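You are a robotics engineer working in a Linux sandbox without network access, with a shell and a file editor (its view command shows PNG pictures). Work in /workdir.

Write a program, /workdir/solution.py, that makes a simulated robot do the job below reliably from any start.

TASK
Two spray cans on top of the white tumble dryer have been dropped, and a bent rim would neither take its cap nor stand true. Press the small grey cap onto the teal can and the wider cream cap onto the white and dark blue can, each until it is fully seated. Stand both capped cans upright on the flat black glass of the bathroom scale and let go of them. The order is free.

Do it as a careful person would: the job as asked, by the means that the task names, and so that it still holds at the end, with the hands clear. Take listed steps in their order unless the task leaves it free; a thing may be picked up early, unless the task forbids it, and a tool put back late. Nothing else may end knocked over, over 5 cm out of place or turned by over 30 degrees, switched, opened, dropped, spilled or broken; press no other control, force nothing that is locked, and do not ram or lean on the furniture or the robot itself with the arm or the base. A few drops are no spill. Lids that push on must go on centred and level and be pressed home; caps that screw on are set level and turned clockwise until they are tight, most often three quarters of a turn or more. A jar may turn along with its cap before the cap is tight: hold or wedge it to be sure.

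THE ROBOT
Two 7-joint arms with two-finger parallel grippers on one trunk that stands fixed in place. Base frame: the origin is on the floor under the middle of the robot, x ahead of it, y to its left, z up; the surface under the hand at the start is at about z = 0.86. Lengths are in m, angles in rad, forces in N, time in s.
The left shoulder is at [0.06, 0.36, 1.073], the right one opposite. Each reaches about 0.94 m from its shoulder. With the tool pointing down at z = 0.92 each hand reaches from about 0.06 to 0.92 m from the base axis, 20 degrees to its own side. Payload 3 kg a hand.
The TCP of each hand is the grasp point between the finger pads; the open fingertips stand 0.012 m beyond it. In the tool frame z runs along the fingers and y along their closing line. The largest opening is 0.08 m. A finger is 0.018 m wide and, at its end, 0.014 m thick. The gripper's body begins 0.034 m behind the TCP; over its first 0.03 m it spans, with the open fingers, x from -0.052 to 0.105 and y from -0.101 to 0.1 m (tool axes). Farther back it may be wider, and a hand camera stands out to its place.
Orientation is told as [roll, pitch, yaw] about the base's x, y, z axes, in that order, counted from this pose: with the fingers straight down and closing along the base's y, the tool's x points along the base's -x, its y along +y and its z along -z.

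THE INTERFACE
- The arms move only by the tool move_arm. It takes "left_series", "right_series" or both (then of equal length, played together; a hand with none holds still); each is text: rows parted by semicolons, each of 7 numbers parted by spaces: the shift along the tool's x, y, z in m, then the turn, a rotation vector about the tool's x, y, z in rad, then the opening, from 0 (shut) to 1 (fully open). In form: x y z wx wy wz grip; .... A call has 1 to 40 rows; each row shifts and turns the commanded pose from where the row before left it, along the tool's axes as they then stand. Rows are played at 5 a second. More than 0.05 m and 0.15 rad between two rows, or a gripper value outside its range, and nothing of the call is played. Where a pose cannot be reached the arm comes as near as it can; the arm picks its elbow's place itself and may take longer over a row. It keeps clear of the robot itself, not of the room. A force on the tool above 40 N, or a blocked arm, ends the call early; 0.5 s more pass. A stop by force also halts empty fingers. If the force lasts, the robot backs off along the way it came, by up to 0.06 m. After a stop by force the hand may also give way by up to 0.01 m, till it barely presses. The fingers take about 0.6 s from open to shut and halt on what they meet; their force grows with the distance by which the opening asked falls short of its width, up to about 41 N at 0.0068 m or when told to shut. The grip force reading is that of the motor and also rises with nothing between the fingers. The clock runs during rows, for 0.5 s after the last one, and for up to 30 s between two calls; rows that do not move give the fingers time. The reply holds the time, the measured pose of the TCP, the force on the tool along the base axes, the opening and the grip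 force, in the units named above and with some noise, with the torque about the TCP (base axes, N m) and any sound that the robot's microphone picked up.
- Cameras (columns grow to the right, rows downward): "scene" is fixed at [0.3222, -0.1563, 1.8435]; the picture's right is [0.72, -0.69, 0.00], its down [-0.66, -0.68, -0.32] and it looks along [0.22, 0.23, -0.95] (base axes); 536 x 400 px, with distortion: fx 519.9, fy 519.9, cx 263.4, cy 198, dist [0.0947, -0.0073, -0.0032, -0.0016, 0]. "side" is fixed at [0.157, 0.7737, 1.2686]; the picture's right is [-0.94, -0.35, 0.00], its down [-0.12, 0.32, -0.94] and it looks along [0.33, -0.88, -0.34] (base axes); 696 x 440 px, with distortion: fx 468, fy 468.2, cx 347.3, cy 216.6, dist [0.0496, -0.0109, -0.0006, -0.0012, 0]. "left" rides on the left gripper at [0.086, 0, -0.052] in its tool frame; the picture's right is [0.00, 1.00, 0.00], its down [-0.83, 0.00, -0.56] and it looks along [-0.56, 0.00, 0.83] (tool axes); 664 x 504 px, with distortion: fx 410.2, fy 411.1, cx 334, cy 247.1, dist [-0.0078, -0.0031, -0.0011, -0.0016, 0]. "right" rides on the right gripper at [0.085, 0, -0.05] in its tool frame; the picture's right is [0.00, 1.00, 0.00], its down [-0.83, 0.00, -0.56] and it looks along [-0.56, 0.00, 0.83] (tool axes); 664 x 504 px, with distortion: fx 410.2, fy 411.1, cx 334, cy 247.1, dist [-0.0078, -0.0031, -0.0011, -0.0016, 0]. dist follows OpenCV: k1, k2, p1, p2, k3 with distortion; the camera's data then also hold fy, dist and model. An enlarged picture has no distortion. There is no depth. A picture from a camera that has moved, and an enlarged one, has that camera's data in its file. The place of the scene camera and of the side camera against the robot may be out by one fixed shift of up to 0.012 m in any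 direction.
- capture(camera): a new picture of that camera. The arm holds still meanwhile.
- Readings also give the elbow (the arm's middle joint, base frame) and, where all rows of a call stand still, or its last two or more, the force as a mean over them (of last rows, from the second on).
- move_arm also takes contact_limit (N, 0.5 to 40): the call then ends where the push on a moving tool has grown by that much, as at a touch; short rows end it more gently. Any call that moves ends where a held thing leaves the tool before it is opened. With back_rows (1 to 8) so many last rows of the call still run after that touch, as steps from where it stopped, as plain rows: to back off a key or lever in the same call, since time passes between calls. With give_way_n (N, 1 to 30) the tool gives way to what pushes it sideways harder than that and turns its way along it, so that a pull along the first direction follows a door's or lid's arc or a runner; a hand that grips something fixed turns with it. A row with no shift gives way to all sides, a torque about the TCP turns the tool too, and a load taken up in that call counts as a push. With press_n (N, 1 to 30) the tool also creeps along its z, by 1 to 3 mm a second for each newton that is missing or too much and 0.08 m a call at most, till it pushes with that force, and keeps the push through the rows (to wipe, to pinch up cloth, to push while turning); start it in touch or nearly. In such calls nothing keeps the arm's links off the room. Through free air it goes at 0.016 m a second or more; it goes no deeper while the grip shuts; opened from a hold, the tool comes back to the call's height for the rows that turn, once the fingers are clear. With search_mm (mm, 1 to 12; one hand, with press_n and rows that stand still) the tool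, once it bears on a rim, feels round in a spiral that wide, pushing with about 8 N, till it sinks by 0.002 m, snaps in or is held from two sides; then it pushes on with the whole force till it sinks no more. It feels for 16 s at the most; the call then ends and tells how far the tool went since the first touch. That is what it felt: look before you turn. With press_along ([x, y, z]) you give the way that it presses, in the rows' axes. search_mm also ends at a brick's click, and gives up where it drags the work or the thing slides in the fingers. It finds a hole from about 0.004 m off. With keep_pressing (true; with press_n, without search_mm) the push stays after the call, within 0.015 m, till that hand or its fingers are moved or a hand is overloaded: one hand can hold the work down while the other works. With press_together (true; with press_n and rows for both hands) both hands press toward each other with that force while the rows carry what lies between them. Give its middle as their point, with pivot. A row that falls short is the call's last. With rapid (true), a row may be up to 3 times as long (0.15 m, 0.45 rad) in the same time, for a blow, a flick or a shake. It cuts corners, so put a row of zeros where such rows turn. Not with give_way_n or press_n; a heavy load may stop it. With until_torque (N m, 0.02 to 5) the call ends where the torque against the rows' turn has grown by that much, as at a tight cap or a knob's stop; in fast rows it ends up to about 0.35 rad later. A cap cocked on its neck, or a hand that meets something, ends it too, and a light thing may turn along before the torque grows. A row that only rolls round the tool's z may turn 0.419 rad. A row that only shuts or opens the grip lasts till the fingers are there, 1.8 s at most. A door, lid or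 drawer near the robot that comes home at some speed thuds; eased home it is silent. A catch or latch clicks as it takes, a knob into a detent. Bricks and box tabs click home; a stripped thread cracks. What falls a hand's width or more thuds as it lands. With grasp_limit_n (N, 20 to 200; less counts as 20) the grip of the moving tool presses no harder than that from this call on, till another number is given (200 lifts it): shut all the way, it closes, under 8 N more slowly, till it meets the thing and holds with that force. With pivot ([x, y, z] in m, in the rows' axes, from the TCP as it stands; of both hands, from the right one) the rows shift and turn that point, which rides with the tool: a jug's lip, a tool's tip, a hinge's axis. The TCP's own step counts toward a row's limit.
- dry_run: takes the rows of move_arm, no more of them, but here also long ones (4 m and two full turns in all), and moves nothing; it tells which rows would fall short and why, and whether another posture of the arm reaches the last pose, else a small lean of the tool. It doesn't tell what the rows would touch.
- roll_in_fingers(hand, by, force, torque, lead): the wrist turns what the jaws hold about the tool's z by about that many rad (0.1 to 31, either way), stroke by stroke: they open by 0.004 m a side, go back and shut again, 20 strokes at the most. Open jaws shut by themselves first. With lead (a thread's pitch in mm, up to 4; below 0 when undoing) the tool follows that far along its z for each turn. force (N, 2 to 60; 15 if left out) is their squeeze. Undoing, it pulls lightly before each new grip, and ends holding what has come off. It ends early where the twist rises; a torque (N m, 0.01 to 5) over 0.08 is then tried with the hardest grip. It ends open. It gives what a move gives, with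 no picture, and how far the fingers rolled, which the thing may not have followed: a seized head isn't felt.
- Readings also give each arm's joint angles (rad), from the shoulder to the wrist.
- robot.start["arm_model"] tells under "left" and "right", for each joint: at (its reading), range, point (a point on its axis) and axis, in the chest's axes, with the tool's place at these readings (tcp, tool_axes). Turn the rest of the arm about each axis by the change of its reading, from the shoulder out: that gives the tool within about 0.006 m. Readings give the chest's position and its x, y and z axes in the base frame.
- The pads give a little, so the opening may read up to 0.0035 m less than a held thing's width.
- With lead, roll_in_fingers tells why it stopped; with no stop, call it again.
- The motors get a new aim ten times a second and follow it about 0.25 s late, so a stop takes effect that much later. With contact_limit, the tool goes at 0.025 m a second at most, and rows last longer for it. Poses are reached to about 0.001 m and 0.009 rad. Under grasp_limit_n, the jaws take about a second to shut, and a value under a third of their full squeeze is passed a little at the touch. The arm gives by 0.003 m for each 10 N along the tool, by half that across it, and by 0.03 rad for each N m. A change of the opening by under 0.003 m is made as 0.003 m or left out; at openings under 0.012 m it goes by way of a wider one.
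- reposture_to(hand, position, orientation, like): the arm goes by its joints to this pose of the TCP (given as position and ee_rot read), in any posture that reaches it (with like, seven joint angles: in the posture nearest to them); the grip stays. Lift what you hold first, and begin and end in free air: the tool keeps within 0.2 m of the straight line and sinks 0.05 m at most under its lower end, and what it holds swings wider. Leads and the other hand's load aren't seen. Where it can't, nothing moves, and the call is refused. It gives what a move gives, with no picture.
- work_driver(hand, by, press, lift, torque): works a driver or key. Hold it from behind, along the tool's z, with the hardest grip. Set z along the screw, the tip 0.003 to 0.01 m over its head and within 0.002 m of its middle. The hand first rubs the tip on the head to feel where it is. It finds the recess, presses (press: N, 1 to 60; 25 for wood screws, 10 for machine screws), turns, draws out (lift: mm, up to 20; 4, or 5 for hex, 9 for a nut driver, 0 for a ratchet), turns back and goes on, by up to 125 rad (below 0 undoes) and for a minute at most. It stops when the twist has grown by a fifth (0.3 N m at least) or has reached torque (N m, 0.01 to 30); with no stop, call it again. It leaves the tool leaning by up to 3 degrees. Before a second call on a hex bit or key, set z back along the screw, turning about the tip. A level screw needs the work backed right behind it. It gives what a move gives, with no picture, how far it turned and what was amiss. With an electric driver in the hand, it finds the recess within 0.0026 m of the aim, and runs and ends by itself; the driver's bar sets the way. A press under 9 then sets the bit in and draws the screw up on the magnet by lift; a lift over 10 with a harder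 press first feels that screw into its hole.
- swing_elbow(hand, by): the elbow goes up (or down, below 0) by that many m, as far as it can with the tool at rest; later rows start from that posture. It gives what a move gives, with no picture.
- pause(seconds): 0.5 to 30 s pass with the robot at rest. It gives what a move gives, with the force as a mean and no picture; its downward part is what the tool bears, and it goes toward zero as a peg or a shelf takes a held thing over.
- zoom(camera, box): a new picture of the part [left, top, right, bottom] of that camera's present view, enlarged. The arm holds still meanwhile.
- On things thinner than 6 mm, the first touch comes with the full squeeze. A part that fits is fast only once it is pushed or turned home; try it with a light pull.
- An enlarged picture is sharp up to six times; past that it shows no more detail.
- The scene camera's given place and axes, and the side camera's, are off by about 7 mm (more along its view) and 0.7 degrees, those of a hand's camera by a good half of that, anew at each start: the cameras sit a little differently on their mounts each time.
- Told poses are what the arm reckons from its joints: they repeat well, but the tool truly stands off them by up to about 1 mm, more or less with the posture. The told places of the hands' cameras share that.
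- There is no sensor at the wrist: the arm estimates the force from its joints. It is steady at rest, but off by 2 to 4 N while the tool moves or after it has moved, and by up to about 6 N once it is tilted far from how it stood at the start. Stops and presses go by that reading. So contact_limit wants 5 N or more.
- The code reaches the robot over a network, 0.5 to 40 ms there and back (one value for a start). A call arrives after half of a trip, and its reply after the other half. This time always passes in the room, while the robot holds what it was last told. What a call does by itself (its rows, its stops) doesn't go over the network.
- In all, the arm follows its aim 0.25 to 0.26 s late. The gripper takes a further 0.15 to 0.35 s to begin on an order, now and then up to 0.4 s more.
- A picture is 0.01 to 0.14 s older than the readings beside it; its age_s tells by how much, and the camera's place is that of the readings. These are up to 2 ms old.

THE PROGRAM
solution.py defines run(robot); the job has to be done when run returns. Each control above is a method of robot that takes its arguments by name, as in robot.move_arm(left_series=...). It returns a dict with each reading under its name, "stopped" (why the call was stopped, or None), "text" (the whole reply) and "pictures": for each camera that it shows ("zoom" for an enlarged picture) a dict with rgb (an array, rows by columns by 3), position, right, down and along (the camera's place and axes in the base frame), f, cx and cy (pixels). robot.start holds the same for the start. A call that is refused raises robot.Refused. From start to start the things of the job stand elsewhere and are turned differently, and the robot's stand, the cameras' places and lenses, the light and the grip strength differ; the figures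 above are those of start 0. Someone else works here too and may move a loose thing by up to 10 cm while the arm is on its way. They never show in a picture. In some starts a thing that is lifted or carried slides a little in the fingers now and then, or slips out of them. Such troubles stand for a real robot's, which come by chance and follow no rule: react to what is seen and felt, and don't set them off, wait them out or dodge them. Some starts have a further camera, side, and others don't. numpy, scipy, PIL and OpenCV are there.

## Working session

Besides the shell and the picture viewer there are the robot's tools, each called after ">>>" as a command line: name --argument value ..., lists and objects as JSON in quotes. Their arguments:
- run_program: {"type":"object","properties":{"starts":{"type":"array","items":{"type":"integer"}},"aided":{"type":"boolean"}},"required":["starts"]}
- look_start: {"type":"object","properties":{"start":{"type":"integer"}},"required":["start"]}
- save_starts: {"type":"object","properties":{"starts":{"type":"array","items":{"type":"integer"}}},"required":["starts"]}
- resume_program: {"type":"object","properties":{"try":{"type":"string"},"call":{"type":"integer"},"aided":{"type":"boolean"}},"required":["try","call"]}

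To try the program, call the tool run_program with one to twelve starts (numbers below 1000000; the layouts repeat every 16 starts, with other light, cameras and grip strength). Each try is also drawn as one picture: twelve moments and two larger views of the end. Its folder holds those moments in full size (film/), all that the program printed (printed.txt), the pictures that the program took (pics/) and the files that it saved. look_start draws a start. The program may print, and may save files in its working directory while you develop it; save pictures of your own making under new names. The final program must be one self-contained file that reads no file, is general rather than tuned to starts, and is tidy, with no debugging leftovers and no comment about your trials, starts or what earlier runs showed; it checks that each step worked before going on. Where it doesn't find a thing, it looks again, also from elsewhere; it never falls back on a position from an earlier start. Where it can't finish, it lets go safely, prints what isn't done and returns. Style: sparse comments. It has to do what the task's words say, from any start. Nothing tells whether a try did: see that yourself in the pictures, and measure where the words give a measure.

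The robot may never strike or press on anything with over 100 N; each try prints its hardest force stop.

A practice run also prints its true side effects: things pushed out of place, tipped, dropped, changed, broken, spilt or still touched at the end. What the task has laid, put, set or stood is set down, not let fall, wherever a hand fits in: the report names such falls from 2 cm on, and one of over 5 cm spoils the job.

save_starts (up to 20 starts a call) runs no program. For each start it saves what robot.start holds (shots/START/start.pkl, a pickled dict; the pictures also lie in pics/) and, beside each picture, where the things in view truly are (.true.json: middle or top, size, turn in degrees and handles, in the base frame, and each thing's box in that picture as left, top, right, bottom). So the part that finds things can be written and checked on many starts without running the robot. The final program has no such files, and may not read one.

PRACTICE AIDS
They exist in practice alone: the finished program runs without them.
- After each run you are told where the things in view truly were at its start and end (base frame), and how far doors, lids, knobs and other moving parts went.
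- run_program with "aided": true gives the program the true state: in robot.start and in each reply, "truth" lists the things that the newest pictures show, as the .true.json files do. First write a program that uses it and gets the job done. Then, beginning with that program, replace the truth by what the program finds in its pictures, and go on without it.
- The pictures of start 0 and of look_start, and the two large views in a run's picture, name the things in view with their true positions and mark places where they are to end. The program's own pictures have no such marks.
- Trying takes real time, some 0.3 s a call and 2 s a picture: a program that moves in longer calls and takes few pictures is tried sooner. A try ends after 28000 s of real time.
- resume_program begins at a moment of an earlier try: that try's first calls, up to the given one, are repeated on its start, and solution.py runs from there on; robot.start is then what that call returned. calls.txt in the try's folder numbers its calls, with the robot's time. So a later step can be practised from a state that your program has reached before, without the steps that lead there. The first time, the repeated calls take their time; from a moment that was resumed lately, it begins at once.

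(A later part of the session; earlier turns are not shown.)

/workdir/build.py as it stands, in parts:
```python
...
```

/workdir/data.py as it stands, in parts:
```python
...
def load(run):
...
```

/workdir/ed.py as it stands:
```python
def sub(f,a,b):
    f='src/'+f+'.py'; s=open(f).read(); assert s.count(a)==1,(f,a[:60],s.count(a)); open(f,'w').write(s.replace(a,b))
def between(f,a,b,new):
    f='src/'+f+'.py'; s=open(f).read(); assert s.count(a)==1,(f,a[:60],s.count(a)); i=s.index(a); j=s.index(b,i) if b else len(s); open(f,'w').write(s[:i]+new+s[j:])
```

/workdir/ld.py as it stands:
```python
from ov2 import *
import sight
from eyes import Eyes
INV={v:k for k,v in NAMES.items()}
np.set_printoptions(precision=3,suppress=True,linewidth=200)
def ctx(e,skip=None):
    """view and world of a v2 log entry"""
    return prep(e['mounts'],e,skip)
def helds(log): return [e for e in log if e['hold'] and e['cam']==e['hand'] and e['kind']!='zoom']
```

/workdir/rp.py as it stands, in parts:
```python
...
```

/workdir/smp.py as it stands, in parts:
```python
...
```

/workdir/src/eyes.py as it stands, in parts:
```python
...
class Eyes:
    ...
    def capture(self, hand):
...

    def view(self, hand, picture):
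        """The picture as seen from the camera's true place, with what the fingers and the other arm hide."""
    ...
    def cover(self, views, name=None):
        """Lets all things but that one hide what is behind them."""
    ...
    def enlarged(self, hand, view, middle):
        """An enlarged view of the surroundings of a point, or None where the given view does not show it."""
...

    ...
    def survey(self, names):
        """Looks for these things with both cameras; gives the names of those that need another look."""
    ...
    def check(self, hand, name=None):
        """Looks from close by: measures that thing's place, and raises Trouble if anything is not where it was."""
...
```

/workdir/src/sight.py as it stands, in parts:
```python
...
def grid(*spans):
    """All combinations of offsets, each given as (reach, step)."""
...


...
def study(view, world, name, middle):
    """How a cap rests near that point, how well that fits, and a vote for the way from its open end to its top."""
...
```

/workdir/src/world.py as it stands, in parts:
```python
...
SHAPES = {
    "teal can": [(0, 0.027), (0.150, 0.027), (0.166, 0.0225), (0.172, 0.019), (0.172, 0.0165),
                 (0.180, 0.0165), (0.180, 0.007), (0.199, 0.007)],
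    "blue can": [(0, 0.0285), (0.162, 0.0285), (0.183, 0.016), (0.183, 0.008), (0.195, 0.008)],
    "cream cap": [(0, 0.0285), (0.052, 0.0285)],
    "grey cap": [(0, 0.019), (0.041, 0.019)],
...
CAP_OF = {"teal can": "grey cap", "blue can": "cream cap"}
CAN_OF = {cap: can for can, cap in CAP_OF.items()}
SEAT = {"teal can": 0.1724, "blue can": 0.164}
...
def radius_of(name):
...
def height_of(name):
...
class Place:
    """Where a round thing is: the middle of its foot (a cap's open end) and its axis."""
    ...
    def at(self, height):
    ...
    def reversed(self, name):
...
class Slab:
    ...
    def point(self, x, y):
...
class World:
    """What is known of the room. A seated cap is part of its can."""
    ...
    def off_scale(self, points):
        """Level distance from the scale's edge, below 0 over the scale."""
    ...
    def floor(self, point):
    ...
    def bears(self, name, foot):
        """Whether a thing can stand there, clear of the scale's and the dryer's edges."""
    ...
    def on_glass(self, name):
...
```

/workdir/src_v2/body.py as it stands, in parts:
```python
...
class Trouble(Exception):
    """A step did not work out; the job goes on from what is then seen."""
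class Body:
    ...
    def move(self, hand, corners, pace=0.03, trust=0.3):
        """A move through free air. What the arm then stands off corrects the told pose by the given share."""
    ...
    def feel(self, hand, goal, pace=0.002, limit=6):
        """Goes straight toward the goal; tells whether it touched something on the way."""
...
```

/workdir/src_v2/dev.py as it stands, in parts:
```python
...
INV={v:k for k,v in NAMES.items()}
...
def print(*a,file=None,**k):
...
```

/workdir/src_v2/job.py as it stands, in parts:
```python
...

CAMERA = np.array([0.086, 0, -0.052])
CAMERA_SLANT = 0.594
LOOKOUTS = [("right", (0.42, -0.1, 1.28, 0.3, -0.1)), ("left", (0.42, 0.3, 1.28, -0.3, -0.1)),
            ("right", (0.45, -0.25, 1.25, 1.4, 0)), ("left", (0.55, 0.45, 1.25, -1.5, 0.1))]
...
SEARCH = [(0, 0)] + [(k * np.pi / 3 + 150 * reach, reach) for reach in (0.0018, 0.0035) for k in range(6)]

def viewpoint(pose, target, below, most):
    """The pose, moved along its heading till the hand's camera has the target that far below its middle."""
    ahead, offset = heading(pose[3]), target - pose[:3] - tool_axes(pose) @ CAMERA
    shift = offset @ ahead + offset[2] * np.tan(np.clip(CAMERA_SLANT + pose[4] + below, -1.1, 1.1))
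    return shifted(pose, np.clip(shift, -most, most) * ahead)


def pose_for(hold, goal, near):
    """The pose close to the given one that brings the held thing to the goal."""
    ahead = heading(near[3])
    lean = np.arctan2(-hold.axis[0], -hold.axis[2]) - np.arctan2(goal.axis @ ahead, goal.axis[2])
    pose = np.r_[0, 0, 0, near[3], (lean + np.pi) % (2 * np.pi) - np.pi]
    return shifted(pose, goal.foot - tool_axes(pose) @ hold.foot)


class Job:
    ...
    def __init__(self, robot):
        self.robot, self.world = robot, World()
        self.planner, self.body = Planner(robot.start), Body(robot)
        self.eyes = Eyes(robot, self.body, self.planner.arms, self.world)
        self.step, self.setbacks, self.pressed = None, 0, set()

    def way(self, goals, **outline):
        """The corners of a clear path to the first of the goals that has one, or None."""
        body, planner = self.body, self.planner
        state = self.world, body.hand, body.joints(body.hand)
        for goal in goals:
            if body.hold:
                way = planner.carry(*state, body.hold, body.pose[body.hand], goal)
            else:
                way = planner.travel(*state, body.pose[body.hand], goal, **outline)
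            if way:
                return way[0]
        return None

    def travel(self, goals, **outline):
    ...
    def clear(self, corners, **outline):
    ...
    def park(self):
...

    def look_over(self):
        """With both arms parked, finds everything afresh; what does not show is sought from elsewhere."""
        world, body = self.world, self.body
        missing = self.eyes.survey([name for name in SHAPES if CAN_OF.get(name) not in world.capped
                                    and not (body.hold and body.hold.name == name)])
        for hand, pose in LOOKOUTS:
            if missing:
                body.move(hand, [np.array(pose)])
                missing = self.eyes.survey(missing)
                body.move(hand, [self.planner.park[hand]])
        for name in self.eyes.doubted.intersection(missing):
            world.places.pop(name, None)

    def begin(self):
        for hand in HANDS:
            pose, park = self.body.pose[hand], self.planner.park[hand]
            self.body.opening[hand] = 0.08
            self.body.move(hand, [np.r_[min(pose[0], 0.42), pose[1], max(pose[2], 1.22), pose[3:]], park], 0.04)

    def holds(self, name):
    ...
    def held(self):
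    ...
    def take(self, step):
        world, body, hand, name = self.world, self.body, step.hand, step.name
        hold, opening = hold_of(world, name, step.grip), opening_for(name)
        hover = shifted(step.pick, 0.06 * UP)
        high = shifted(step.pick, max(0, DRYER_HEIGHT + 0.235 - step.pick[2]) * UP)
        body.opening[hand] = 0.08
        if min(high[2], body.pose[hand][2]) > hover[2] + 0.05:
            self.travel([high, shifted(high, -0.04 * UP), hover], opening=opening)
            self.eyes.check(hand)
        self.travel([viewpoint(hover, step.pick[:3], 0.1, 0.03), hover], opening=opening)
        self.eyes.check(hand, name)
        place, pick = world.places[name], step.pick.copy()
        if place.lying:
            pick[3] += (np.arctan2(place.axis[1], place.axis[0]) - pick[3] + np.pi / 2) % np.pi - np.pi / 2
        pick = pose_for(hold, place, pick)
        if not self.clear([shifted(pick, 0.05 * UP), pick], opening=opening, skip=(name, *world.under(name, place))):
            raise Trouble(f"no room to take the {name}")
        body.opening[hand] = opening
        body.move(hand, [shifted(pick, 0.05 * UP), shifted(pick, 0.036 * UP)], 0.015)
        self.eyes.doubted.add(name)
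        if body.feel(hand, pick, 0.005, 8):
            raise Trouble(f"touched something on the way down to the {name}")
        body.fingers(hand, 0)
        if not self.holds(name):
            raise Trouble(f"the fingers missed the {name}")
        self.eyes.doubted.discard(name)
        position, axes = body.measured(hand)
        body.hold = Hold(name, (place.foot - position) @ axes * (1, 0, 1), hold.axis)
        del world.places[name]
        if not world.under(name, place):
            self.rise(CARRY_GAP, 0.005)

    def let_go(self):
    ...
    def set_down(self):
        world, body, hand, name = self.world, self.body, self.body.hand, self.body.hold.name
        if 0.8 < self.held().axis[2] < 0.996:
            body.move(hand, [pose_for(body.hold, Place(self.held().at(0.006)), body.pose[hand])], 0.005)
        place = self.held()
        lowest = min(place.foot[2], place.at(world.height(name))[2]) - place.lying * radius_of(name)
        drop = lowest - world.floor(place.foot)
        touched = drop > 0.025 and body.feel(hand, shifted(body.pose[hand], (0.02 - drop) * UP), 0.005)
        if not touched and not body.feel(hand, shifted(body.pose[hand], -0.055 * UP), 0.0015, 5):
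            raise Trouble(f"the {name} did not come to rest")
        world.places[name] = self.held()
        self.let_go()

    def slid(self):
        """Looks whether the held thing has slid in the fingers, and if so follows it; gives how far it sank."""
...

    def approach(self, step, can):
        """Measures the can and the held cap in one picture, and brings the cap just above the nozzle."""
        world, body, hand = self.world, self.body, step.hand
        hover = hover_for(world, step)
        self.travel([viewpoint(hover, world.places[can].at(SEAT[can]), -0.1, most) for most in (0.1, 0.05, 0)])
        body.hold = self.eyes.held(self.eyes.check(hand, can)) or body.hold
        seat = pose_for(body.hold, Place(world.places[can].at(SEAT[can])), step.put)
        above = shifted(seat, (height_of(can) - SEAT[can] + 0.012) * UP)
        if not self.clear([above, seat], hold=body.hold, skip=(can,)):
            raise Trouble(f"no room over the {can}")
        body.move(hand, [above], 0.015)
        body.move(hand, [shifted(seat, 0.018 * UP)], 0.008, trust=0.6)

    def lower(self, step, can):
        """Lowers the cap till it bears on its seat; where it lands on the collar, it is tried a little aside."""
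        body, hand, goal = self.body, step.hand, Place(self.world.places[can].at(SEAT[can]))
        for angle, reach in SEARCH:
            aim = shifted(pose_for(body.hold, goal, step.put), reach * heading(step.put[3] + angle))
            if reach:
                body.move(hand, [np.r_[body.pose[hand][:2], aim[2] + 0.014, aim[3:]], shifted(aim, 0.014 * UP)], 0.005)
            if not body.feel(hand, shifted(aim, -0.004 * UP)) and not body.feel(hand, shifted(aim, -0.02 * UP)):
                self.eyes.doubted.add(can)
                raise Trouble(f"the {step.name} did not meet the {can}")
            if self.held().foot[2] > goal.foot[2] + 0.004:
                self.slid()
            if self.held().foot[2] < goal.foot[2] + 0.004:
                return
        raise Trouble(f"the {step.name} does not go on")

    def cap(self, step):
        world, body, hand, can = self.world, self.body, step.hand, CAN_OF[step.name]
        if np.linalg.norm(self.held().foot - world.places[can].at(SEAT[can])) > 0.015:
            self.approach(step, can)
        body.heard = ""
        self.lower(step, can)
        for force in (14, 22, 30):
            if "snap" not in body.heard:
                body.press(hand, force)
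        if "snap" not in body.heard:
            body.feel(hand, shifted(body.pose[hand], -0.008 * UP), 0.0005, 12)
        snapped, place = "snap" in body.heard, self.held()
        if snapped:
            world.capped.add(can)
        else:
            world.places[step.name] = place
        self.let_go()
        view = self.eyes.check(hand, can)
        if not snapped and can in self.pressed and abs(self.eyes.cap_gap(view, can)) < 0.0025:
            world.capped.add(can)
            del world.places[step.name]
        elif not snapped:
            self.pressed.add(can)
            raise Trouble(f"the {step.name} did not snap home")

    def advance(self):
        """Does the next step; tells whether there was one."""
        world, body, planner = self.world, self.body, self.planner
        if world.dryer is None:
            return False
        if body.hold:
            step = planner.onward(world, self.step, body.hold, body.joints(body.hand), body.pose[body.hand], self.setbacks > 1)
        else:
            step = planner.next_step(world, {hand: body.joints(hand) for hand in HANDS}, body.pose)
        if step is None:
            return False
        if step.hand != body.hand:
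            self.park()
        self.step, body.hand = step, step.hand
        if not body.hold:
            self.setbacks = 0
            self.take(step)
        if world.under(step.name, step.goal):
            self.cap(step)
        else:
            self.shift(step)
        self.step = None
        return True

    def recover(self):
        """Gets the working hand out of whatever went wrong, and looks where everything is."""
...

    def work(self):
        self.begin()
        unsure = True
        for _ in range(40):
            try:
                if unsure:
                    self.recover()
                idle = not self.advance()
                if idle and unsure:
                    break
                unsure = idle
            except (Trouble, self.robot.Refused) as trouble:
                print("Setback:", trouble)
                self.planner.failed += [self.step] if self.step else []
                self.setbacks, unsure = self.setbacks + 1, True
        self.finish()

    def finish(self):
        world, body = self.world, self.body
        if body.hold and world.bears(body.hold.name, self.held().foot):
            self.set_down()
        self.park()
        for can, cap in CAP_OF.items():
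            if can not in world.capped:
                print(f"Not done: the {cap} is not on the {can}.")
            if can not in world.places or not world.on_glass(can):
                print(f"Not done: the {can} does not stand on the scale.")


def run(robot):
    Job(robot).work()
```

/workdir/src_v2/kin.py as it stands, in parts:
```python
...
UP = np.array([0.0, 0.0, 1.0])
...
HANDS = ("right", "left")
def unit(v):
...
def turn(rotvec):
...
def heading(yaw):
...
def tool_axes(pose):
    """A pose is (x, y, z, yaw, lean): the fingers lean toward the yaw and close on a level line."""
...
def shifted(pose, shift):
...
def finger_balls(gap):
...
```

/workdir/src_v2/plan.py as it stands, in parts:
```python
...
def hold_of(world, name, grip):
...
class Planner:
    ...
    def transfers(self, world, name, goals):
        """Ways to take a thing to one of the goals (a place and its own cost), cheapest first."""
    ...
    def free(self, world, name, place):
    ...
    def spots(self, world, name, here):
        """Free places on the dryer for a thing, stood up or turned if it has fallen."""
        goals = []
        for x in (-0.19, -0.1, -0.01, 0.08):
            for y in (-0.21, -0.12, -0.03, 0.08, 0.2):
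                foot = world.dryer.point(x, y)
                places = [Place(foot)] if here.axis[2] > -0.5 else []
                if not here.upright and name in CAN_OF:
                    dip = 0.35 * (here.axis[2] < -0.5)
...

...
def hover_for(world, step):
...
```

```bash
cd /workdir; python - <<'E'
from ed import *
between('job','CAMERA = ','LOOKOUTS = ','''CAMERA, CAMERA_AXIS = np.array([0.086, 0, -0.052]), np.array([-0.56, 0, 0.83])
''')
between('job','def viewpoint(','def pose_for','''def viewpoints(pose, target, most, hold=None):
    """Poses within that distance of the given one, best first for a clear look at the target."""
    shifts = (grid((most, most / 3), (most * 2 / 3, most / 3), (most / 3, most / 3)) + most / 3 * UP) @ turn(pose[3] * UP).T
    rays = target - pose[:3] - shifts - tool_axes(pose) @ CAMERA
    ways, slant = unit(rays) @ tool_axes(pose), np.arccos(-unit(rays)[:, 2])
    balls = finger_balls(2 * radius_of(hold.name) if hold else 0.08)
    if hold:
        balls = np.r_[balls, [(*(hold.foot + h * hold.axis), radius_of(hold.name)) for h in (0.01, height_of(hold.name) - 0.01)]]
    toward = balls[:, :3] - CAMERA
    apart = (np.arccos(ways @ unit(toward).T) - 1.2 * balls[:, 3] / np.linalg.norm(toward, axis=1)).min(1)
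    faults = (np.arccos(ways @ CAMERA_AXIS / 1.01) - 0.33, 0.18 - apart, 0.4 * (np.abs(slant - 0.55) - 0.3),
              np.linalg.norm(rays, axis=1) - 0.17)
    cost = np.maximum(faults, 0).sum(0) + 0.7 * np.linalg.norm(shifts, axis=1)
    return [shifted(pose, shift) for shift in shifts[np.argsort(cost)[[0, 1, 2, 4, 7, 12, 20]]]] + [pose]


''')
sub('job','self.step, self.setbacks, self.pressed = None, 0, set()','''self.step, self.setbacks = None, 0
        self.pressed, self.dropped, self.upturned = set(), set(), set()''')
between('job','    def look_over','    def begin','''    def look_over(self):
        """With both arms parked, finds everything afresh; what is unclear is looked at from elsewhere."""
        world, body = self.world, self.body
        for name in self.eyes.doubted:
            world.places.pop(name, None)
        unclear = self.eyes.survey([name for name in SHAPES if CAN_OF.get(name) not in world.capped
                                    and not (body.hold and body.hold.name == name)])
        for hand, pose in LOOKOUTS:
            if unclear:
                body.move(hand, [np.array(pose)])
                unclear = self.eyes.survey(unclear)
                body.move(hand, [self.planner.park[hand]])

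''')
sub('job','self.travel([viewpoint(hover, step.pick[:3], 0.1, 0.03), hover], opening=opening)','self.travel(viewpoints(hover, step.pick[:3], 0.03), opening=opening)')
sub('job','''        world.places[name] = self.held()
        self.let_go()
''','''        world.places[name] = self.held().reversed(name) if name in self.upturned else self.held()
        self.upturned.discard(name)
        self.eyes.ends[name] = 3 * world.places[name].axis
        self.let_go()
''')
between('job','    def approach','    def cap(','''    def approach(self, step, can):
        """Measures the can and the held cap in one picture, and brings the cap just above the nozzle."""
        world, body, hand = self.world, self.body, step.hand
        self.travel(viewpoints(hover_for(world, step), world.places[can].at(0.18), 0.09, body.hold))
        body.hold = self.eyes.held(self.eyes.check(hand, can)) or body.hold
        seat = pose_for(body.hold, Place(world.places[can].at(SEAT[can])), step.put)
        above = shifted(seat, (height_of(can) - SEAT[can] + 0.022) * UP)
        if not self.clear([above, seat], hold=body.hold, skip=(can,)):
            raise Trouble(f"no room over the {can}")
        body.move(hand, [above], 0.015)
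        body.move(hand, [shifted(above, -0.008 * UP)], 0.008, trust=0.6)

    def lower(self, step, can):
        """Lowers the cap till it bears on its seat; where it lands on the collar, it is tried a little aside."""
        body, hand, goal = self.body, step.hand, Place(self.world.places[can].at(SEAT[can]))
        for angle, reach in SEARCH:
            aim = shifted(pose_for(body.hold, goal, step.put), reach * heading(step.put[3] + angle))
            if reach:
                lifted = shifted(body.pose[hand], 0.006 * UP)
                body.move(hand, [lifted, np.r_[aim[:2], lifted[2], aim[3:]]], 0.005)
            if not body.feel(hand, shifted(aim, -0.004 * UP)) and not body.feel(hand, shifted(aim, -0.02 * UP)):
                self.eyes.doubted.add(can)
                raise Trouble(f"the {step.name} did not meet the {can}")
            if self.held().foot[2] > goal.foot[2] + 0.004:
                self.slid()
            short = self.held().foot[2] - goal.foot[2]
            if short < 0.004:
                return
            if short > 0.017:
                self.upturned |= self.dropped & {step.name}
                break
        raise Trouble(f"the {step.name} does not go on")

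''')
sub('job','''body.pose[body.hand], self.setbacks > 1)''','''body.pose[body.hand],
                                  self.setbacks > 1 or body.hold.name in self.upturned)''')
sub('job','''            self.eyes.doubted.add(name)
            body.hold = None
''','''            self.eyes.doubted.add(name)
            self.dropped.add(name)
            self.upturned.discard(name)
            self.eyes.ends[name], body.hold = np.zeros(3), None
''')
between('job','    def work(','def run(','''    def work(self):
        self.begin()
        unsure, rounds = True, 0
        while rounds < (45 if self.body.hold else 40):
            rounds += 1
            try:
                if unsure:
                    self.recover()
                idle = not self.advance()
                if idle and unsure:
                    break
                unsure = idle
            except (Trouble, self.robot.Refused) as trouble:
                print("Setback:", trouble)
                self.planner.failed += [self.step] if self.step else []
                self.setbacks, unsure = self.setbacks + 1, True
        self.finish()

    def finish(self):
        world, body = self.world, self.body
        try:
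            if body.hold and world.bears(body.hold.name, self.held().foot):
                self.set_down()
            self.park()
        except (Trouble, self.robot.Refused) as trouble:
            print("Setback:", trouble)
        for can, cap in CAP_OF.items():
            if can not in world.capped:
                print(f"Not done: the {cap} is not on the {can}.")
            if can not in world.places or not world.on_glass(can):
                print(f"Not done: the {can} does not stand on the scale.")


''')
sub('plan','''                places = [Place(foot)] if here.axis[2] > -0.5 else []''','''                places = [Place(foot) if here.axis[2] > -0.5 else Place(foot + height_of(name) * UP, -UP)]''')
E
cat lay2.py; cat > t4.py <<'E'
from rp import *
from job import *
w=World()
for n in CAN_OF:
  for g in (0,15,-15,-35,-55,25,45,70,-75,90):
    h=hold_of(w,n,np.radians(g)); can=CAN_OF[n]; P=Place((0.6,0,.85)); put=pose_for(h,Place(P.at(SEAT[can])),np.zeros(5)); hov=shifted(put,(height_of(can)-SEAT[can]+.022)*UP)
    v=viewpoints(hov,P.at(.18),.09,h); print(n,g,[(1000*(x-hov)[:3]).round().astype(int).tolist() for x in v[:3]])
for g in (0,15,-35,-55,45,-65):
    pick=np.r_[.6,0,.88,0,np.radians(g)]; hov=shifted(pick,.06*UP); print(g,[(1000*(x-hov)[:3]).round().astype(int).tolist() for x in viewpoints(hov,pick[:3],.03)[:3]])
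E
python t4.py
```

```text
from lay import *
import time
def fallen(seed,kind):
    r=np.random.default_rng(seed); w=layout(seed%16); n=['grey cap','cream cap'][r.integers(2)]
    if kind=='can':
        n=CAN_OF[n]; w=w.after_capping(n)
    ref=w.places[CAN_OF.get(n,n)].foot; far=w.places[n].foot if kind!='can' else w.scale.top
    other=[c for c in CAP_OF if c!=CAN_OF.get(n,n)][0]
    if r.random()<.5:
        w=w.after_capping(other); w.places[other]=Place(w.scale.point(r.choice([-.075,.035]),-.08))
    h=w.height(n)
    while True:
        c=ref+r.uniform(0,1)*(far-ref)+r.normal(size=3)*.06; c[2]=w.floor(c)
        if kind=='inv': p=Place(c+h*UP,-UP)
        elif kind=='up': p=Place(c)
        else:
            a=heading(r.uniform(0,6.28)); p=Place(c+radius_of(n)*UP-a*h/2,a)
        pts=p.at(np.linspace(0,h,5)[:,None]); o=w.off_scale(pts)
        if w.things_distance(pts,(n,)).min()>radius_of(n)+.002 and ((o>radius_of(n)).all() or (o<0).all()) and (np.abs(w.dryer.local(pts)[:,:2])<DRYER_HALF-.01).all(): break
    w.places[n]=p; return w,n,c
if __name__=='__main__':
    st=pickle.load(open('shots/0/start.pkl','rb')); kind=sys.argv[1]; good=0; S=range(int(sys.argv[2]),int(sys.argv[3])); T=time.time()
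    for s in S:
        t=time.time(); pl=Planner(st); w,n,c=fallen(s,kind); ok,out=simulate(pl,w); good+=ok
        if not ok or len(sys.argv)>4: print(s,n,c[:2].round(2),w.places[n].axis[:2].round(1),'off %.2f free %.2f'%(w.off_scale(c),pl.free(w,n,w.places[n])),'OK' if ok else 'FAIL','%.0fs'%(time.time()-t),' '.join(o.split(' y')[0] for o in out),flush=True)
    print(kind,good,'of',len(S),'%.0fs'%(time.time()-T))
grey cap 0 [[30, 0, 0], [0, 0, 30], [30, 0, 30]]
grey cap 15 [[0, 30, 0], [0, -30, 0], [0, 0, 30]]
grey cap -15 [[30, 0, 0], [30, -30, 0], [30, 30, 0]]
grey cap -35 [[60, 30, 0], [60, -30, 0], [90, 0, 0]]
grey cap -55 [[60, 30, 0], [60, -30, 0], [90, 0, 0]]
grey cap 25 [[0, 0, 30], [30, 0, 0], [0, 0, 0]]
grey cap 45 [[0, 0, 0], [-30, 0, 30], [30, 0, 0]]
grey cap 70 [[0, 0, 0], [30, 0, 0], [-30, 0, 0]]
grey cap -75 [[90, 60, 0], [90, -60, 0], [90, -30, 0]]
grey cap 90 [[0, 0, 0], [-30, 0, 0], [-60, 0, 0]]
cream cap 0 [[30, 0, 30], [30, -30, 0], [30, 30, 0]]
cream cap 15 [[30, 0, 0], [0, -30, 30], [0, 30, 30]]
cream cap -15 [[30, 30, 30], [30, -30, 30], [30, -30, 0]]
cream cap -35 [[60, 30, 0], [60, -30, 0], [90, 0, 0]]
cream cap -55 [[90, 30, 0], [90, -30, 0], [90, 0, 0]]
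cream cap 25 [[0, 0, 30], [30, 0, 0], [-30, 0, 60]]
cream cap 45 [[-30, 0, 30], [0, 0, 0], [30, 0, 0]]
cream cap 70 [[0, 0, 0], [-30, 0, 0], [-30, -30, 0]]
cream cap -75 [[90, 60, 0], [90, -60, 0], [90, -30, 0]]
cream cap 90 [[0, 0, 0], [-30, 0, 0], [-60, 0, 0]]
0 [[0, 0, 0], [0, 10, 0], [-10, 0, 0]]
15 [[0, 0, 0], [0, 10, 0], [0, 0, 10]]
-35 [[0, 0, 0], [0, -10, 0], [0, 10, 0]]
-55 [[30, 20, 0], [30, -20, 0], [30, -20, 10]]
45 [[10, 0, 10], [-10, 0, 20], [10, -10, 10]]
-65 [[30, 0, 0], [30, -10, 0], [30, 10, 0]]
```

```bash
cd /workdir; python - <<'E'
from ed import *
sub('job','''        self.step, self.setbacks = None, 0
        self.pressed, self.dropped, self.upturned = set(), set(), set()''','''        self.step, self.setbacks, self.upturned = None, 0, False
        self.pressed, self.dropped = set(), set()''')
sub('job','''if name in self.upturned else self.held()
        self.upturned.discard(name)
''','''if self.upturned else self.held()
''')
sub('job','self.upturned |= self.dropped & {step.name}','self.upturned = step.name in self.dropped')
sub('job','self.setbacks > 1 or body.hold.name in self.upturned)','self.setbacks > 1 or self.upturned)')
sub('job','''            self.upturned.discard(name)
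            self.eyes.ends''','''            self.eyes.ends''')
sub('job','''            self.setbacks = 0
''','''            self.setbacks, self.upturned = 0, False
''')
E
cat > src/h_samp.py <<'E'
def _harness(job,spy):
    rng=np.random.default_rng(int(abs(spy.start['pictures']['scene']['position'][0])*1e4)); w,body,pl,eyes=job.world,job.body,job.planner,job.eyes
    def shots(hand):
        spy.tag='x'; v=eyes.view(hand,eyes.capture(hand))
        for n in CAN_OF:
            true=w.places[n]; eyes.cover([v],n)
            spy.tag='sample %s %s'%(n,' '.join('%.4f'%x for x in np.r_[true.foot,true.axis])); eyes.enlarged(hand,v,true.at(height_of(n)/2))
        spy.tag=''
    def samples(some=4):
        job.park()
        for h in HANDS: shots(h)
        for k in rng.permutation(4)[:some]:
            hand,pose=LOOKOUTS[k]; body.move(hand,[np.array(pose)],.045); shots(hand); body.move(hand,[pl.park[hand]],.045)
    def goals(n,kind):
        out=[]; h=height_of(n); z=w.places[n].axis[2]; dip=0 if abs(z)<.5 else -.35*np.sign(z)
        for _ in range(300):
            f=w.dryer.point(rng.uniform(-.2,.1),rng.uniform(-.2,.22)); f[2]=w.floor(f)
            if not (w.off_scale(f)>.06 or w.off_scale(f)<-.06) or pl.free(w,n,Place(f))<.06: continue
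            if kind=='lie':
                ax=heading(rng.uniform(0,6.3))*np.cos(dip)-np.sin(dip)*UP; low=f+radius_of(n)*np.cos(dip)*UP
                P=Place(low+ax*(1,1,0)*h/2-h*ax,ax) if dip>=0 else Place(low-ax*(1,1,0)*h/2,ax)
            else: P=Place(f+h*UP,-UP) if kind=='inv' else Place(f)
            out.append((P,rng.uniform(0,1)-.5*(w.off_scale(f)<0)))
            if len(out)>=(24 if kind=='lie' else 8): break
        return out
    def mine():
        job.begin(); job.look_over(); eyes.alarms=9; samples(2)
        for kind in ('lie','inv','lie','up'):
            for n in CAN_OF:
                try:
                    pl.choices=lambda world:iter(pl.transfers(w,n,goals(n,kind))[:60])
                    if not job.advance(): print('no way',n,kind)
                except Trouble as t:
                    print('harness',n,t)
                    if body.hold and job.holds(n) and w.bears(n,job.held().foot): job.set_down()
                    else: return
            samples(4 if kind=='lie' else 2)
    job.work=mine
E
python build.py dev h_samp
```

```text
(no output)
```

>>> run_program --starts '[320,323,325,329,332,334]' --aided true

```text
start 320: the program ran to its end; ended at 274 s after 195 calls; force stops 0; side effects: none; picture: runs/019_start320/film.png
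truly, at the start (base frame, m): air freshener bottle middle [0.508, -0.017, 0.94], turned 97.0 degrees; bathroom scale pan top [0.526, 0.24, 0.874], turned 90.0 degrees; air freshener can middle [0.761, -0.134, 0.947], turned -110.0 degrees; air freshener nozzle middle [0.508, -0.017, 1.041], slid to -0.0 (shut 0.0, open 0.004); air freshener cap middle [0.42, -0.12, 0.87], turned 90.0 degrees; bathroom scale middle [0.544, 0.24, 0.862], turned 90.0 degrees; lid middle [0.644, 0.01, 0.876], turned 90.0 degrees; laundry tongs middle [0.311, -0.424, 0.875], turned 90.0 degrees
truly, at the end (base frame, m): air freshener bottle middle [0.508, -0.017, 0.94], turned 97.0 degrees; bathroom scale pan top [0.526, 0.24, 0.874], turned 90.0 degrees; air freshener can middle [0.761, -0.134, 0.947], turned -110.0 degrees; ironing press lid middle [0.672, -0.6, 1.165], turned to 61.7 degrees (shut 0.0, open 62.0); laundry tongs middle [0.311, -0.424, 0.875], turned 90.0 degrees
truly, parts that move: air freshener nozzle slides from 0 (shut) to 4 (open) mm: -0 at the start, -0 to -0 on the way, -0 at the end; ironing press lid turns from 0 (shut) to 62 (open) degrees: 61.7 at the start, 61.7 to 61.7 on the way, 61.7 at the end; tumble dryer start button slides from 0 (shut) to 2 (open) mm: -0 at the start, -0 to -0 on the way, -0 at the end; tumble dryer power button slides from 0 (shut) to 2 (open) mm: -0 at the start, -0 to -0 on the way, -0 at the end; tumble dryer program dial turns from 0 (shut) to 315 (open) degrees: -0 at the start, -0 to -0 on the way, -0 at the end; tumble dryer water tank slides from 0 (shut) to 200 (open) mm: 0 at the start, 0 to 0 on the way, 0 at the end
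no way grey cap inv
harness cream cap no clear path with the cream cap
no way grey cap up
no way cream cap up

start 323: the program ran to its end; ended at 48 s after 32 calls; force stops 0; side effects: none; picture: runs/019_start323/film.png
truly, at the start (base frame, m): air freshener bottle middle [0.524, 0.022, 0.94], turned -79.0 degrees; bathroom scale pan top [0.741, 0.24, 0.874], turned 90.0 degrees; air freshener can middle [0.769, -0.12, 0.947], turned 18.0 degrees; air freshener nozzle middle [0.524, 0.022, 1.041], slid to -0.0 (shut 0.0, open 0.004); air freshener cap middle [0.47, -0.12, 0.87], turned 90.0 degrees; bathroom scale middle [0.759, 0.24, 0.862], turned 90.0 degrees; softener bottle middle [0.805, 0.221, 1.526], turned -98.0 degrees
truly, at the end (base frame, m): air freshener bottle middle [0.524, 0.022, 0.94], turned -79.0 degrees; bathroom scale pan top [0.741, 0.24, 0.874], turned 90.0 degrees; air freshener can middle [0.769, -0.12, 0.947], turned 18.0 degrees; air freshener nozzle middle [0.524, 0.022, 1.041], slid to -0.0 (shut 0.0, open 0.004); air freshener cap middle [0.686, 0.12, 0.893], turned -125.0 degrees; bathroom scale middle [0.759, 0.24, 0.862], turned 90.0 degrees; tumble dryer water tank middle [0.418, 0.299, 0.768], slid to 0.0 (shut 0.0, open 0.2); lid middle [0.859, 0.01, 0.876], turned 90.0 degrees; tumble dryer program dial middle [0.336, 0.115, 0.776], turned to -0.0 degrees (shut 0.0, open 315.0); laundry tongs middle [0.361, -0.424, 0.875], turned 90.0 degrees
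truly, parts that move: air freshener nozzle slides from 0 (shut) to 4 (open) mm: -0 at the start, -0 to -0 on the way, -0 at the end; tumble dryer start button slides from 0 (shut) to 2 (open) mm: -0 at the start, -0 to -0 on the way, -0 at the end; tumble dryer power button slides from 0 (shut) to 2 (open) mm: -0 at the start, -0 to -0 on the way, -0 at the end; tumble dryer program dial turns from 0 (shut) to 315 (open) degrees: -0 at the start, -0 to -0 on the way, -0 at the end; tumble dryer water tank slides from 0 (shut) to 200 (open) mm: 0 at the start, 0 to 0 on the way, 0 at the end
harness grey cap stopped in row 33 (left hand): the held thing left the tool; the comma

start 325: the program ran to its end; ended at 350 s after 245 calls; force stops 0; side effects: none; picture: runs/019_start325/film.png
truly, at the start (base frame, m): air freshener bottle middle [0.489, 0.133, 0.94], turned 104.0 degrees; bathroom scale pan top [0.758, 0.24, 0.874], turned 90.0 degrees; air freshener can middle [0.761, -0.141, 0.947], turned 77.0 degrees; air freshener nozzle middle [0.489, 0.133, 1.041], slid to -0.0 (shut 0.0, open 0.004); softener bottle middle [0.805, 0.221, 1.526], turned -98.0 degrees; air freshener cap middle [0.47, -0.12, 0.87], turned 90.0 degrees; softener bottle middle [0.807, 0.129, 1.526], turned -96.0 degrees; white vinegar bottle middle [0.811, 0.03, 1.526], turned -96.0 degrees; bathroom scale middle [0.776, 0.24, 0.862], turned 90.0 degrees; hand wash bottle middle [0.808, -0.073, 1.495], turned -82.0 degrees
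truly, at the end (base frame, m): air freshener bottle middle [0.489, 0.133, 0.94], turned 104.0 degrees; bathroom scale pan top [0.758, 0.24, 0.874], turned 90.0 degrees; air freshener can middle [0.761, -0.141, 0.947], turned 77.0 degrees; laundry tongs middle [0.36, -0.424, 0.875], turned 90.0 degrees
truly, parts that move: air freshener nozzle slides from 0 (shut) to 4 (open) mm: -0 at the start, -0 to -0 on the way, -0 at the end; tumble dryer start button slides from 0 (shut) to 2 (open) mm: -0 at the start, -0 to -0 on the way, -0 at the end; tumble dryer power button slides from 0 (shut) to 2 (open) mm: -0 at the start, -0 to -0 on the way, -0 at the end; tumble dryer program dial turns from 0 (shut) to 315 (open) degrees: -0 at the start, -0 to -0 on the way, -0 at the end; tumble dryer water tank slides from 0 (shut) to 200 (open) mm: 0 at the start, 0 to 0 on the way, 0 at the end
no way grey cap inv

start 329: the program ran to its end; ended at 285 s after 193 calls; force stops 0; side effects: none; picture: runs/019_start329/film.png
truly, at the start (base frame, m): air freshener bottle middle [0.529, -0.118, 0.94], turned 63.0 degrees; bathroom scale pan top [0.524, 0.24, 0.874], turned 90.0 degrees; air freshener can middle [0.518, 0.034, 0.947], turned 110.0 degrees; air freshener nozzle middle [0.529, -0.118, 1.041], slid to -0.0 (shut 0.0, open 0.004); bathroom scale middle [0.542, 0.24, 0.862], turned 90.0 degrees; ironing press lid middle [0.672, -0.6, 1.165], turned to 61.7 degrees (shut 0.0, open 62.0); lid middle [0.642, 0.01, 0.876], turned 90.0 degrees
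truly, at the end (base frame, m): air freshener bottle middle [0.529, -0.118, 0.94], turned 63.0 degrees; bathroom scale pan top [0.524, 0.24, 0.874], turned 90.0 degrees; air freshener can middle [0.518, 0.034, 0.947], turned 110.0 degrees; air freshener cap middle [0.625, 0.252, 0.893], turned -57.0 degrees; bathroom scale middle [0.542, 0.24, 0.862], turned 90.0 degrees; lid middle [0.452, 0.33, 0.903], turned -37.0 degrees; tumble dryer water tank middle [0.368, 0.298, 0.768], slid to 0.0 (shut 0.0, open 0.2); tumble dryer program dial middle [0.286, 0.115, 0.776], turned to -0.0 degrees (shut 0.0, open 315.0); air freshener nozzle middle [0.529, -0.118, 1.041], slid to -0.0 (shut 0.0, open 0.004); ironing press lid middle [0.672, -0.6, 1.165], turned to 61.7 degrees (shut 0.0, open 62.0); laundry tongs middle [0.31, -0.424, 0.875], turned 90.0 degrees
truly, parts that move: air freshener nozzle slides from 0 (shut) to 4 (open) mm: -0 at the start, -0 to -0 on the way, -0 at the end; ironing press lid turns from 0 (shut) to 62 (open) degrees: 61.7 at the start, 61.7 to 61.7 on the way, 61.7 at the end; tumble dryer start button slides from 0 (shut) to 2 (open) mm: -0 at the start, -0 to -0 on the way, -0 at the end; tumble dryer power button slides from 0 (shut) to 2 (open) mm: -0 at the start, -0 to -0 on the way, -0 at the end; tumble dryer program dial turns from 0 (shut) to 315 (open) degrees: -0 at the start, -0 to -0 on the way, -0 at the end; tumble dryer water tank slides from 0 (shut) to 200 (open) mm: 0 at the start, 0 to 0 on the way, 0 at the end
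no way cream cap inv
harness grey cap no room to take the grey cap

start 332: the program ran to its end; ended at 357 s after 241 calls; force stops 0; side effects: none; picture: runs/019_start332/film.png
truly, at the start (base frame, m): air freshener bottle middle [0.392, -0.041, 0.94], turned 159.0 degrees; bathroom scale pan top [0.612, 0.176, 0.874], turned 90.0 degrees; air freshener can middle [0.5, -0.049, 0.947], turned 148.0 degrees; air freshener nozzle middle [0.392, -0.041, 1.041], slid to -0.0 (shut 0.0, open 0.004); air freshener cap middle [0.47, -0.12, 0.87], turned 90.0 degrees; bathroom scale middle [0.63, 0.176, 0.862], turned 90.0 degrees; lid middle [0.73, -0.054, 0.876], turned 90.0 degrees; ironing press lid middle [0.722, -0.6, 1.165], turned to 61.7 degrees (shut 0.0, open 62.0); linen napkin middle [0.646, -0.596, 0.971], its own corners [[0.761, -0.724, 0.971], [0.77, -0.491, 0.972], [0.548, -0.476, 0.971], [0.538, -0.711, 0.972]], 100% lying open; laundry tongs middle [0.361, -0.424, 0.875], turned 90.0 degrees
truly, at the end (base frame, m): air freshener bottle middle [0.392, -0.041, 0.94], turned 159.0 degrees; bathroom scale pan top [0.612, 0.176, 0.874], turned 90.0 degrees; air freshener can middle [0.5, -0.049, 0.947], turned 148.0 degrees; laundry tongs middle [0.361, -0.424, 0.875], turned 90.0 degrees; air freshener nozzle middle [0.392, -0.041, 1.041], slid to -0.0 (shut 0.0, open 0.004)
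truly, parts that move: air freshener nozzle slides from 0 (shut) to 4 (open) mm: -0 at the start, -0 to -0 on the way, -0 at the end; ironing press lid turns from 0 (shut) to 62 (open) degrees: 61.7 at the start, 61.7 to 61.7 on the way, 61.7 at the end; tumble dryer start button slides from 0 (shut) to 2 (open) mm: -0 at the start, -0 to -0 on the way, -0 at the end; tumble dryer power button slides from 0 (shut) to 2 (open) mm: -0 at the start, -0 to -0 on the way, -0 at the end; tumble dryer program dial turns from 0 (shut) to 315 (open) degrees: -0 at the start, -0 to -0 on the way, -0 at the end; tumble dryer water tank slides from 0 (shut) to 200 (open) mm: 0 at the start, 0 to 0 on the way, 0 at the end
no way grey cap inv

start 334: the program ran to its end; ended at 33 s after 25 calls; force stops 0; side effects: none; picture: runs/019_start334/film.png
truly, at the start (base frame, m): air freshener bottle middle [0.427, 0.009, 0.94], turned 175.0 degrees; bathroom scale pan top [0.492, 0.29, 0.874], turned 90.0 degrees; air freshener can middle [0.713, -0.066, 0.947], turned -10.0 degrees; air freshener nozzle middle [0.427, 0.009, 1.041], slid to -0.0 (shut 0.0, open 0.004); air freshener cap middle [0.47, -0.07, 0.87], turned 90.0 degrees; bathroom scale middle [0.51, 0.29, 0.862], turned 90.0 degrees; laundry tongs middle [0.361, -0.374, 0.875], turned 90.0 degrees; lid middle [0.61, 0.06, 0.876], turned 90.0 degrees; ironing press lid middle [0.722, -0.55, 1.165], turned to 61.7 degrees (shut 0.0, open 62.0); linen napkin middle [0.646, -0.546, 0.971], its own corners [[0.761, -0.674, 0.971], [0.77, -0.441, 0.972], [0.548, -0.426, 0.971], [0.538, -0.661, 0.972]], 100% lying open
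truly, at the end (base frame, m): air freshener bottle middle [0.427, 0.009, 0.94], turned 175.0 degrees; bathroom scale pan top [0.492, 0.29, 0.874], turned 90.0 degrees; air freshener can middle [0.713, -0.066, 0.947], turned -10.0 degrees; air freshener cap middle [0.47, -0.07, 0.87], turned 90.0 degrees; air freshener nozzle middle [0.427, 0.009, 1.041], slid to -0.0 (shut 0.0, open 0.004); lid middle [0.61, 0.06, 0.876], turned 90.0 degrees; tumble dryer start button middle [0.344, -0.095, 0.76], slid to -0.0 (shut 0.0, open 0.002); tumble dryer power button middle [0.344, 0.01, 0.76], slid to -0.0 (shut 0.0, open 0.002); tumble dryer program dial middle [0.336, 0.165, 0.776], turned to -0.0 degrees (shut 0.0, open 315.0); laundry tongs middle [0.361, -0.374, 0.875], turned 90.0 degrees; bathroom scale middle [0.51, 0.29, 0.862], turned 90.0 degrees
truly, parts that move: air freshener nozzle slides from 0 (shut) to 4 (open) mm: -0 at the start, -0 to -0 on the way, -0 at the end; ironing press lid turns from 0 (shut) to 62 (open) degrees: 61.7 at the start, 61.7 to 61.7 on the way, 61.7 at the end; tumble dryer start button slides from 0 (shut) to 2 (open) mm: -0 at the start, -0 to -0 on the way, -0 at the end; tumble dryer power button slides from 0 (shut) to 2 (open) mm: -0 at the start, -0 to -0 on the way, -0 at the end; tumble dryer program dial turns from 0 (shut) to 315 (open) degrees: -0 at the start, -0 to -0 on the way, -0 at the end
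harness grey cap no room to take the grey cap
```

```bash
cd /workdir; python rep.py 019; tail -8 runs/019_start334/trace.txt | cut -c1-250; grep -B6 "no room" runs/019_start329/trace.txt | cut -c1-250; grep -B8 "no clear" runs/019_start320/trace.txt | cut -c1-250
```

```text
019_start320 gcap:r-45 ccap:l25 ccap:r-150 gcap:l90 ccap:l-150 | err 1.9 cpu 33 s
019_start323 gcap:l15 *thud | err 0.8 cpu 8 s
019_start325 gcap:r-45 ccap:r-55 ccap:l-150 gcap:r-90 ccap:l-150 gcap:r45 ccap:l-65 | err 1.3 cpu 38 s
019_start329 gcap:l25 ccap:r35 gcap:r130 gcap:l-150 held? ccap:l-90 gcap:l45 | err 1.1 cpu 33 s
019_start332 gcap:l-35 ccap:l15 ccap:l115 gcap:l90 ccap:l115 gcap:r-55 ccap:l35 | err 1.8 cpu 39 s
019_start334 gcap:r15 | err 0.1 cpu 8 s
19 mine/samples/move r 24.5 [0.3298, -0.3999, 1.3001] [0.0, -0.35, 0.84] F [-1.0, 0.2, -0.3] g 0.08 0.0 
    NEXT_STEP ('grey cap', 'right', 15, [0.473, -0.07, 0.875, 2.712, 0.262], [0.428, 0.272, 0.9, 3.132, -0.959], np.float64(3.8))
20 mine/take/travel/move r 30.4 [0.4729, -0.0697, 1.0848] [0.0, -0.26, 2.71] F [1.1, -1.9, -1.6] g 0.08 0.2 
    CHECK None
23 mine/take/travel/move r 32.8 [0.4735, -0.0698, 0.9343] [0.0, -0.26, 2.71] F [1.3, -2.4, 0.1] g 0.08 0.0 
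    CHECK grey cap [0.47, -0.07, 0.87] e[-0.1, -0.1, 0.5] t0
harness grey cap no room to take the grey cap
cpu 8 s
187 mine/samples/move r 273.7 [0.3295, -0.4, 1.3003] [0.0, -0.35, 0.85] F [-0.6, -0.2, -0.1] g 0.0626 0.1 
    NEXT_STEP ('grey cap', 'left', 45, [0.621, 0.249, 0.893, -2.561, -0.785], [0.618, 0.179, 0.899, -2.933, 0.785], np.float64(3.4))
188 mine/take/travel/move l 281.8 [0.6217, 0.2494, 1.084] [-0.0, 0.78, -2.56] F [-0.3, 0.7, 1.7] g 0.0801 0.1 
    CHECK None
191 mine/take/travel/move l 284.5 [0.6025, 0.2604, 0.9515] [-0.0, 0.79, -2.56] F [-0.5, 0.7, 1.8] g 0.0801 0.0 
    CHECK grey cap [0.626, 0.251, 0.893][-0.8, -0.5, 0.0] e[0.6, -0.9, 0.0] t90
harness grey cap no room to take the grey cap
    NEXT_STEP ('cream cap', 'left', -150, [0.53, 0.157, 0.908, -0.429, 0.524], [0.622, 0.255, 0.913, -1.055, -0.697], np.float64(0.8))
144 mine/take/travel/move l 214.2 [0.5493, 0.1483, 0.9784] [0.0, -0.52, -0.43] F [1.8, 0.0, -2.5] g 0.08 0.0 
    CHECK cream cap [0.529, 0.157, 0.9][-0.0, 0.0, -1.0] e[-0.0, 0.3, 0.0] t180
147 mine/take/move l 216.1 [0.5293, 0.1578, 0.9444] [0.0, -0.52, -0.43] F [-0.1, 1.3, -2.9] g 0.08 0.0 
148 mine/take/feel l 218.6 [0.5293, 0.1575, 0.9082] [0.0, -0.52, -0.43] F [1.9, 1.0, -1.3] g 0.08 0.1 
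149 _run_code/mine/take/fingers l 220.6 [0.5294, 0.1576, 0.9086] [0.0, -0.52, -0.43] F [2.7, 1.2, 1.6] g 0.0525 25.2 
150 mine/take/rise/move l 222.3 [0.5293, 0.1563, 0.9269] [0.0, -0.52, -0.43] F [3.1, -1.1, -1.3] g 0.0525 25.4 
    HELD ('cream cap [0.53, 0.156, 0.918][0.1, -0.0, -1.0] e[1.0, -1.0, 0.1] t180', 'd', [0.8, 0.0, -0.1], 'tip', -0.075)
harness cream cap no clear path with the cream cap
```

```bash
cd /workdir; cat > ev12.py <<'E'
from smp import *
import os
if not os.path.exists('sm.pkl') or len(sys.argv)>1:
    out=[]
    for r,e,n,P,t,v,w,f in list(samples('runs/017*'))[:0] or __import__('itertools').chain(samples('runs/017*'),samples('runs/019*')):
        if np.linalg.norm(P.at(height_of(n)/2)-t['centre'])>.012 and INV[n] in e['now']: continue
        Q,q,vote=study(v,w,n,P.at(height_of(n)/2)+(.005,-.006,0))
        fake=study(v,w,n,P.at(height_of(n)/2)+(.035,-.02,0))[1]
        v.ridges={}; v.smooth=v.white=v.open=None; v.rgb=v.rgb.astype(np.uint8); out.append((r,e['n'],n,P,Q,v,w,f,q,vote,fake))
    pickle.dump(out,open('sm.pkl','wb'))
S=pickle.load(open('sm.pkl','rb'))
if __name__=='__main__':
  for n in CAN_OF:
    T=[s for s in S if s[2]==n]; print(n,len(T),'fit',np.percentile([s[8] for s in T],[0,5,10,50]).round(2),'fake',np.percentile([s[10] for s in T],[50,90,100]).round(2))
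    bad=[s for s in T if abs(s[3].axis@s[4].axis)<.97 or np.linalg.norm(s[3].at(.02)-s[4].at(.02 if s[3].axis@s[4].axis>0 else height_of(n)-.02))>.008]
    print(' misfit',[(s[0],s[1],round(s[8],2)) for s in bad])
    for z in (1,0,-1):
      for sc in (0,1):
        for sg in (1,-1):
          U=[s for s in T if s not in bad and round(s[3].axis[2])==z and (s[6].off_scale(s[3].foot)<0)==sc and s[7]*sg>0 and s[9].any()]
          if U: print('  z',z,'scale',sc,'closed' if sg>0 else 'open',' '.join('%.1f'%v for v in sorted(s[9]@s[3].axis for s in U)))
E
OMP_NUM_THREADS=1 python ev12.py x
```

```text
Traceback (most recent call last):
  File "/workdir/ev12.py", line 5, in <module>
    for r,e,n,P,t,v,w,f in list(samples('runs/017*'))[:0] or __import__('itertools').chain(samples('runs/017*'),samples('runs/019*')):
                           ^^^^^^^^^^^^^^^^^^^^^^^^^^^^^^^^^^^^^^^^^^^^^^^^^^^^^^^^^^^^^^^^^^^^^^^^^^^^^^^^^^^^^^^^^^^^^^^^^^^^^^^^^^
  File "/workdir/smp.py", line 7, in samples
    a=e['tag'].split(); n=' '.join(a[1:3]); x=np.array(a[3:],float); P=Place(x[:3],x[3:]); t=e['truth'][INV[n]]
                                                                                             ~~~~~~~~~~^^^^^^^^
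KeyError: 'lid'
```

```bash
cd /workdir; sed -i "s/t=e\['truth'\]\[INV\[n\]\]/t=e['truth'].get(INV[n],dict(centre=P.at(.02),tilt=0))/" smp.py; sed -i 's/list(samples(.runs\/017\*.))\[:0\] or //' ev12.py; OMP_NUM_THREADS=1 python ev12.py x
```

```text
grey cap 129 fit [0.4  0.48 0.5  0.56] fake [0.16 0.25 0.37]
 misfit [('204', 18, np.float64(0.53)), ('207', 50, np.float64(0.48)), ('320', 9, np.float64(0.5))]
  z 1 scale 0 closed 0.7 0.8 0.8 0.9 1.0 1.0 1.0 1.0 1.0 1.0 1.0 1.0 1.0 1.0 1.0 1.0 1.0 1.0 1.0 1.0 1.0 1.0 1.0 1.0 1.0 1.0 1.0 1.0 1.0 1.0 1.0 1.0 1.0 1.0 1.0 1.0 1.0
  z 1 scale 1 closed 0.0 0.2 1.0 1.0
  z 0 scale 0 closed -0.3 0.5 0.7 1.0 1.0 1.0 1.0 1.0 1.0 1.0 1.0
  z 0 scale 0 open 0.2 0.4 1.0 1.0 1.0 1.0
  z 0 scale 1 closed -1.0 -1.0 -1.0 -1.0 -1.0 -0.4 -0.4 -0.3 -0.3 -0.2 -0.1 -0.0 -0.0 0.1 0.3 0.3 0.5 0.9 1.0
  z 0 scale 1 open 1.0 1.0 1.0 1.0 1.0 1.0 1.0 1.0 1.0 1.0 1.0 1.0 1.0 1.0 1.0
  z -1 scale 0 open -1.0 -0.4 0.4 0.7 0.8 0.9
cream cap 116 fit [0.35 0.46 0.49 0.55] fake [0.21 0.29 0.51]
 misfit [('204', 32, np.float64(0.51)), ('207', 98, np.float64(0.58)), ('320', 7, np.float64(0.55)), ('320', 14, np.float64(0.44)), ('320', 19, np.float64(0.53)), ('320', 114, np.float64(0.56)), ('320', 161, np.float64(0.54)), ('320', 186, np.float64(0.55)), ('325', 7, np.float64(0.57)), ('325', 10, np.float64(0.52)), ('332', 106, np.float64(0.48))]
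  z 1 scale 0 closed -0.1 0.0 0.3 0.4 0.7 1.0 1.0 1.0 1.0 1.0 1.0 1.0 1.0 1.0 1.0 1.0 1.0 1.0 1.0 1.0 1.0 1.0 1.0 1.0 1.0 1.0 1.0 1.0 1.0
  z 1 scale 1 closed -1.0 -1.0 1.0
  z 0 scale 0 closed 1.0
  z 0 scale 0 open -1.0 -1.0 -1.0 -0.8 -0.6 0.1 0.2 1.0
  z 0 scale 1 closed -1.0 -1.0 -1.0 -1.0 -1.0 -1.0 -1.0 -0.9 -0.8 0.2
  z 0 scale 1 open -1.0 -1.0 -1.0 -0.6 -0.6 -0.5 -0.4 -0.2 -0.2 0.1 0.7 0.7 0.9 0.9 1.0 1.0
  z -1 scale 1 open -0.9 -0.5 -0.5 -0.2 -0.1 0.0 0.1 0.2 0.3 0.3 0.6 0.7 0.9 1.0 1.0
```

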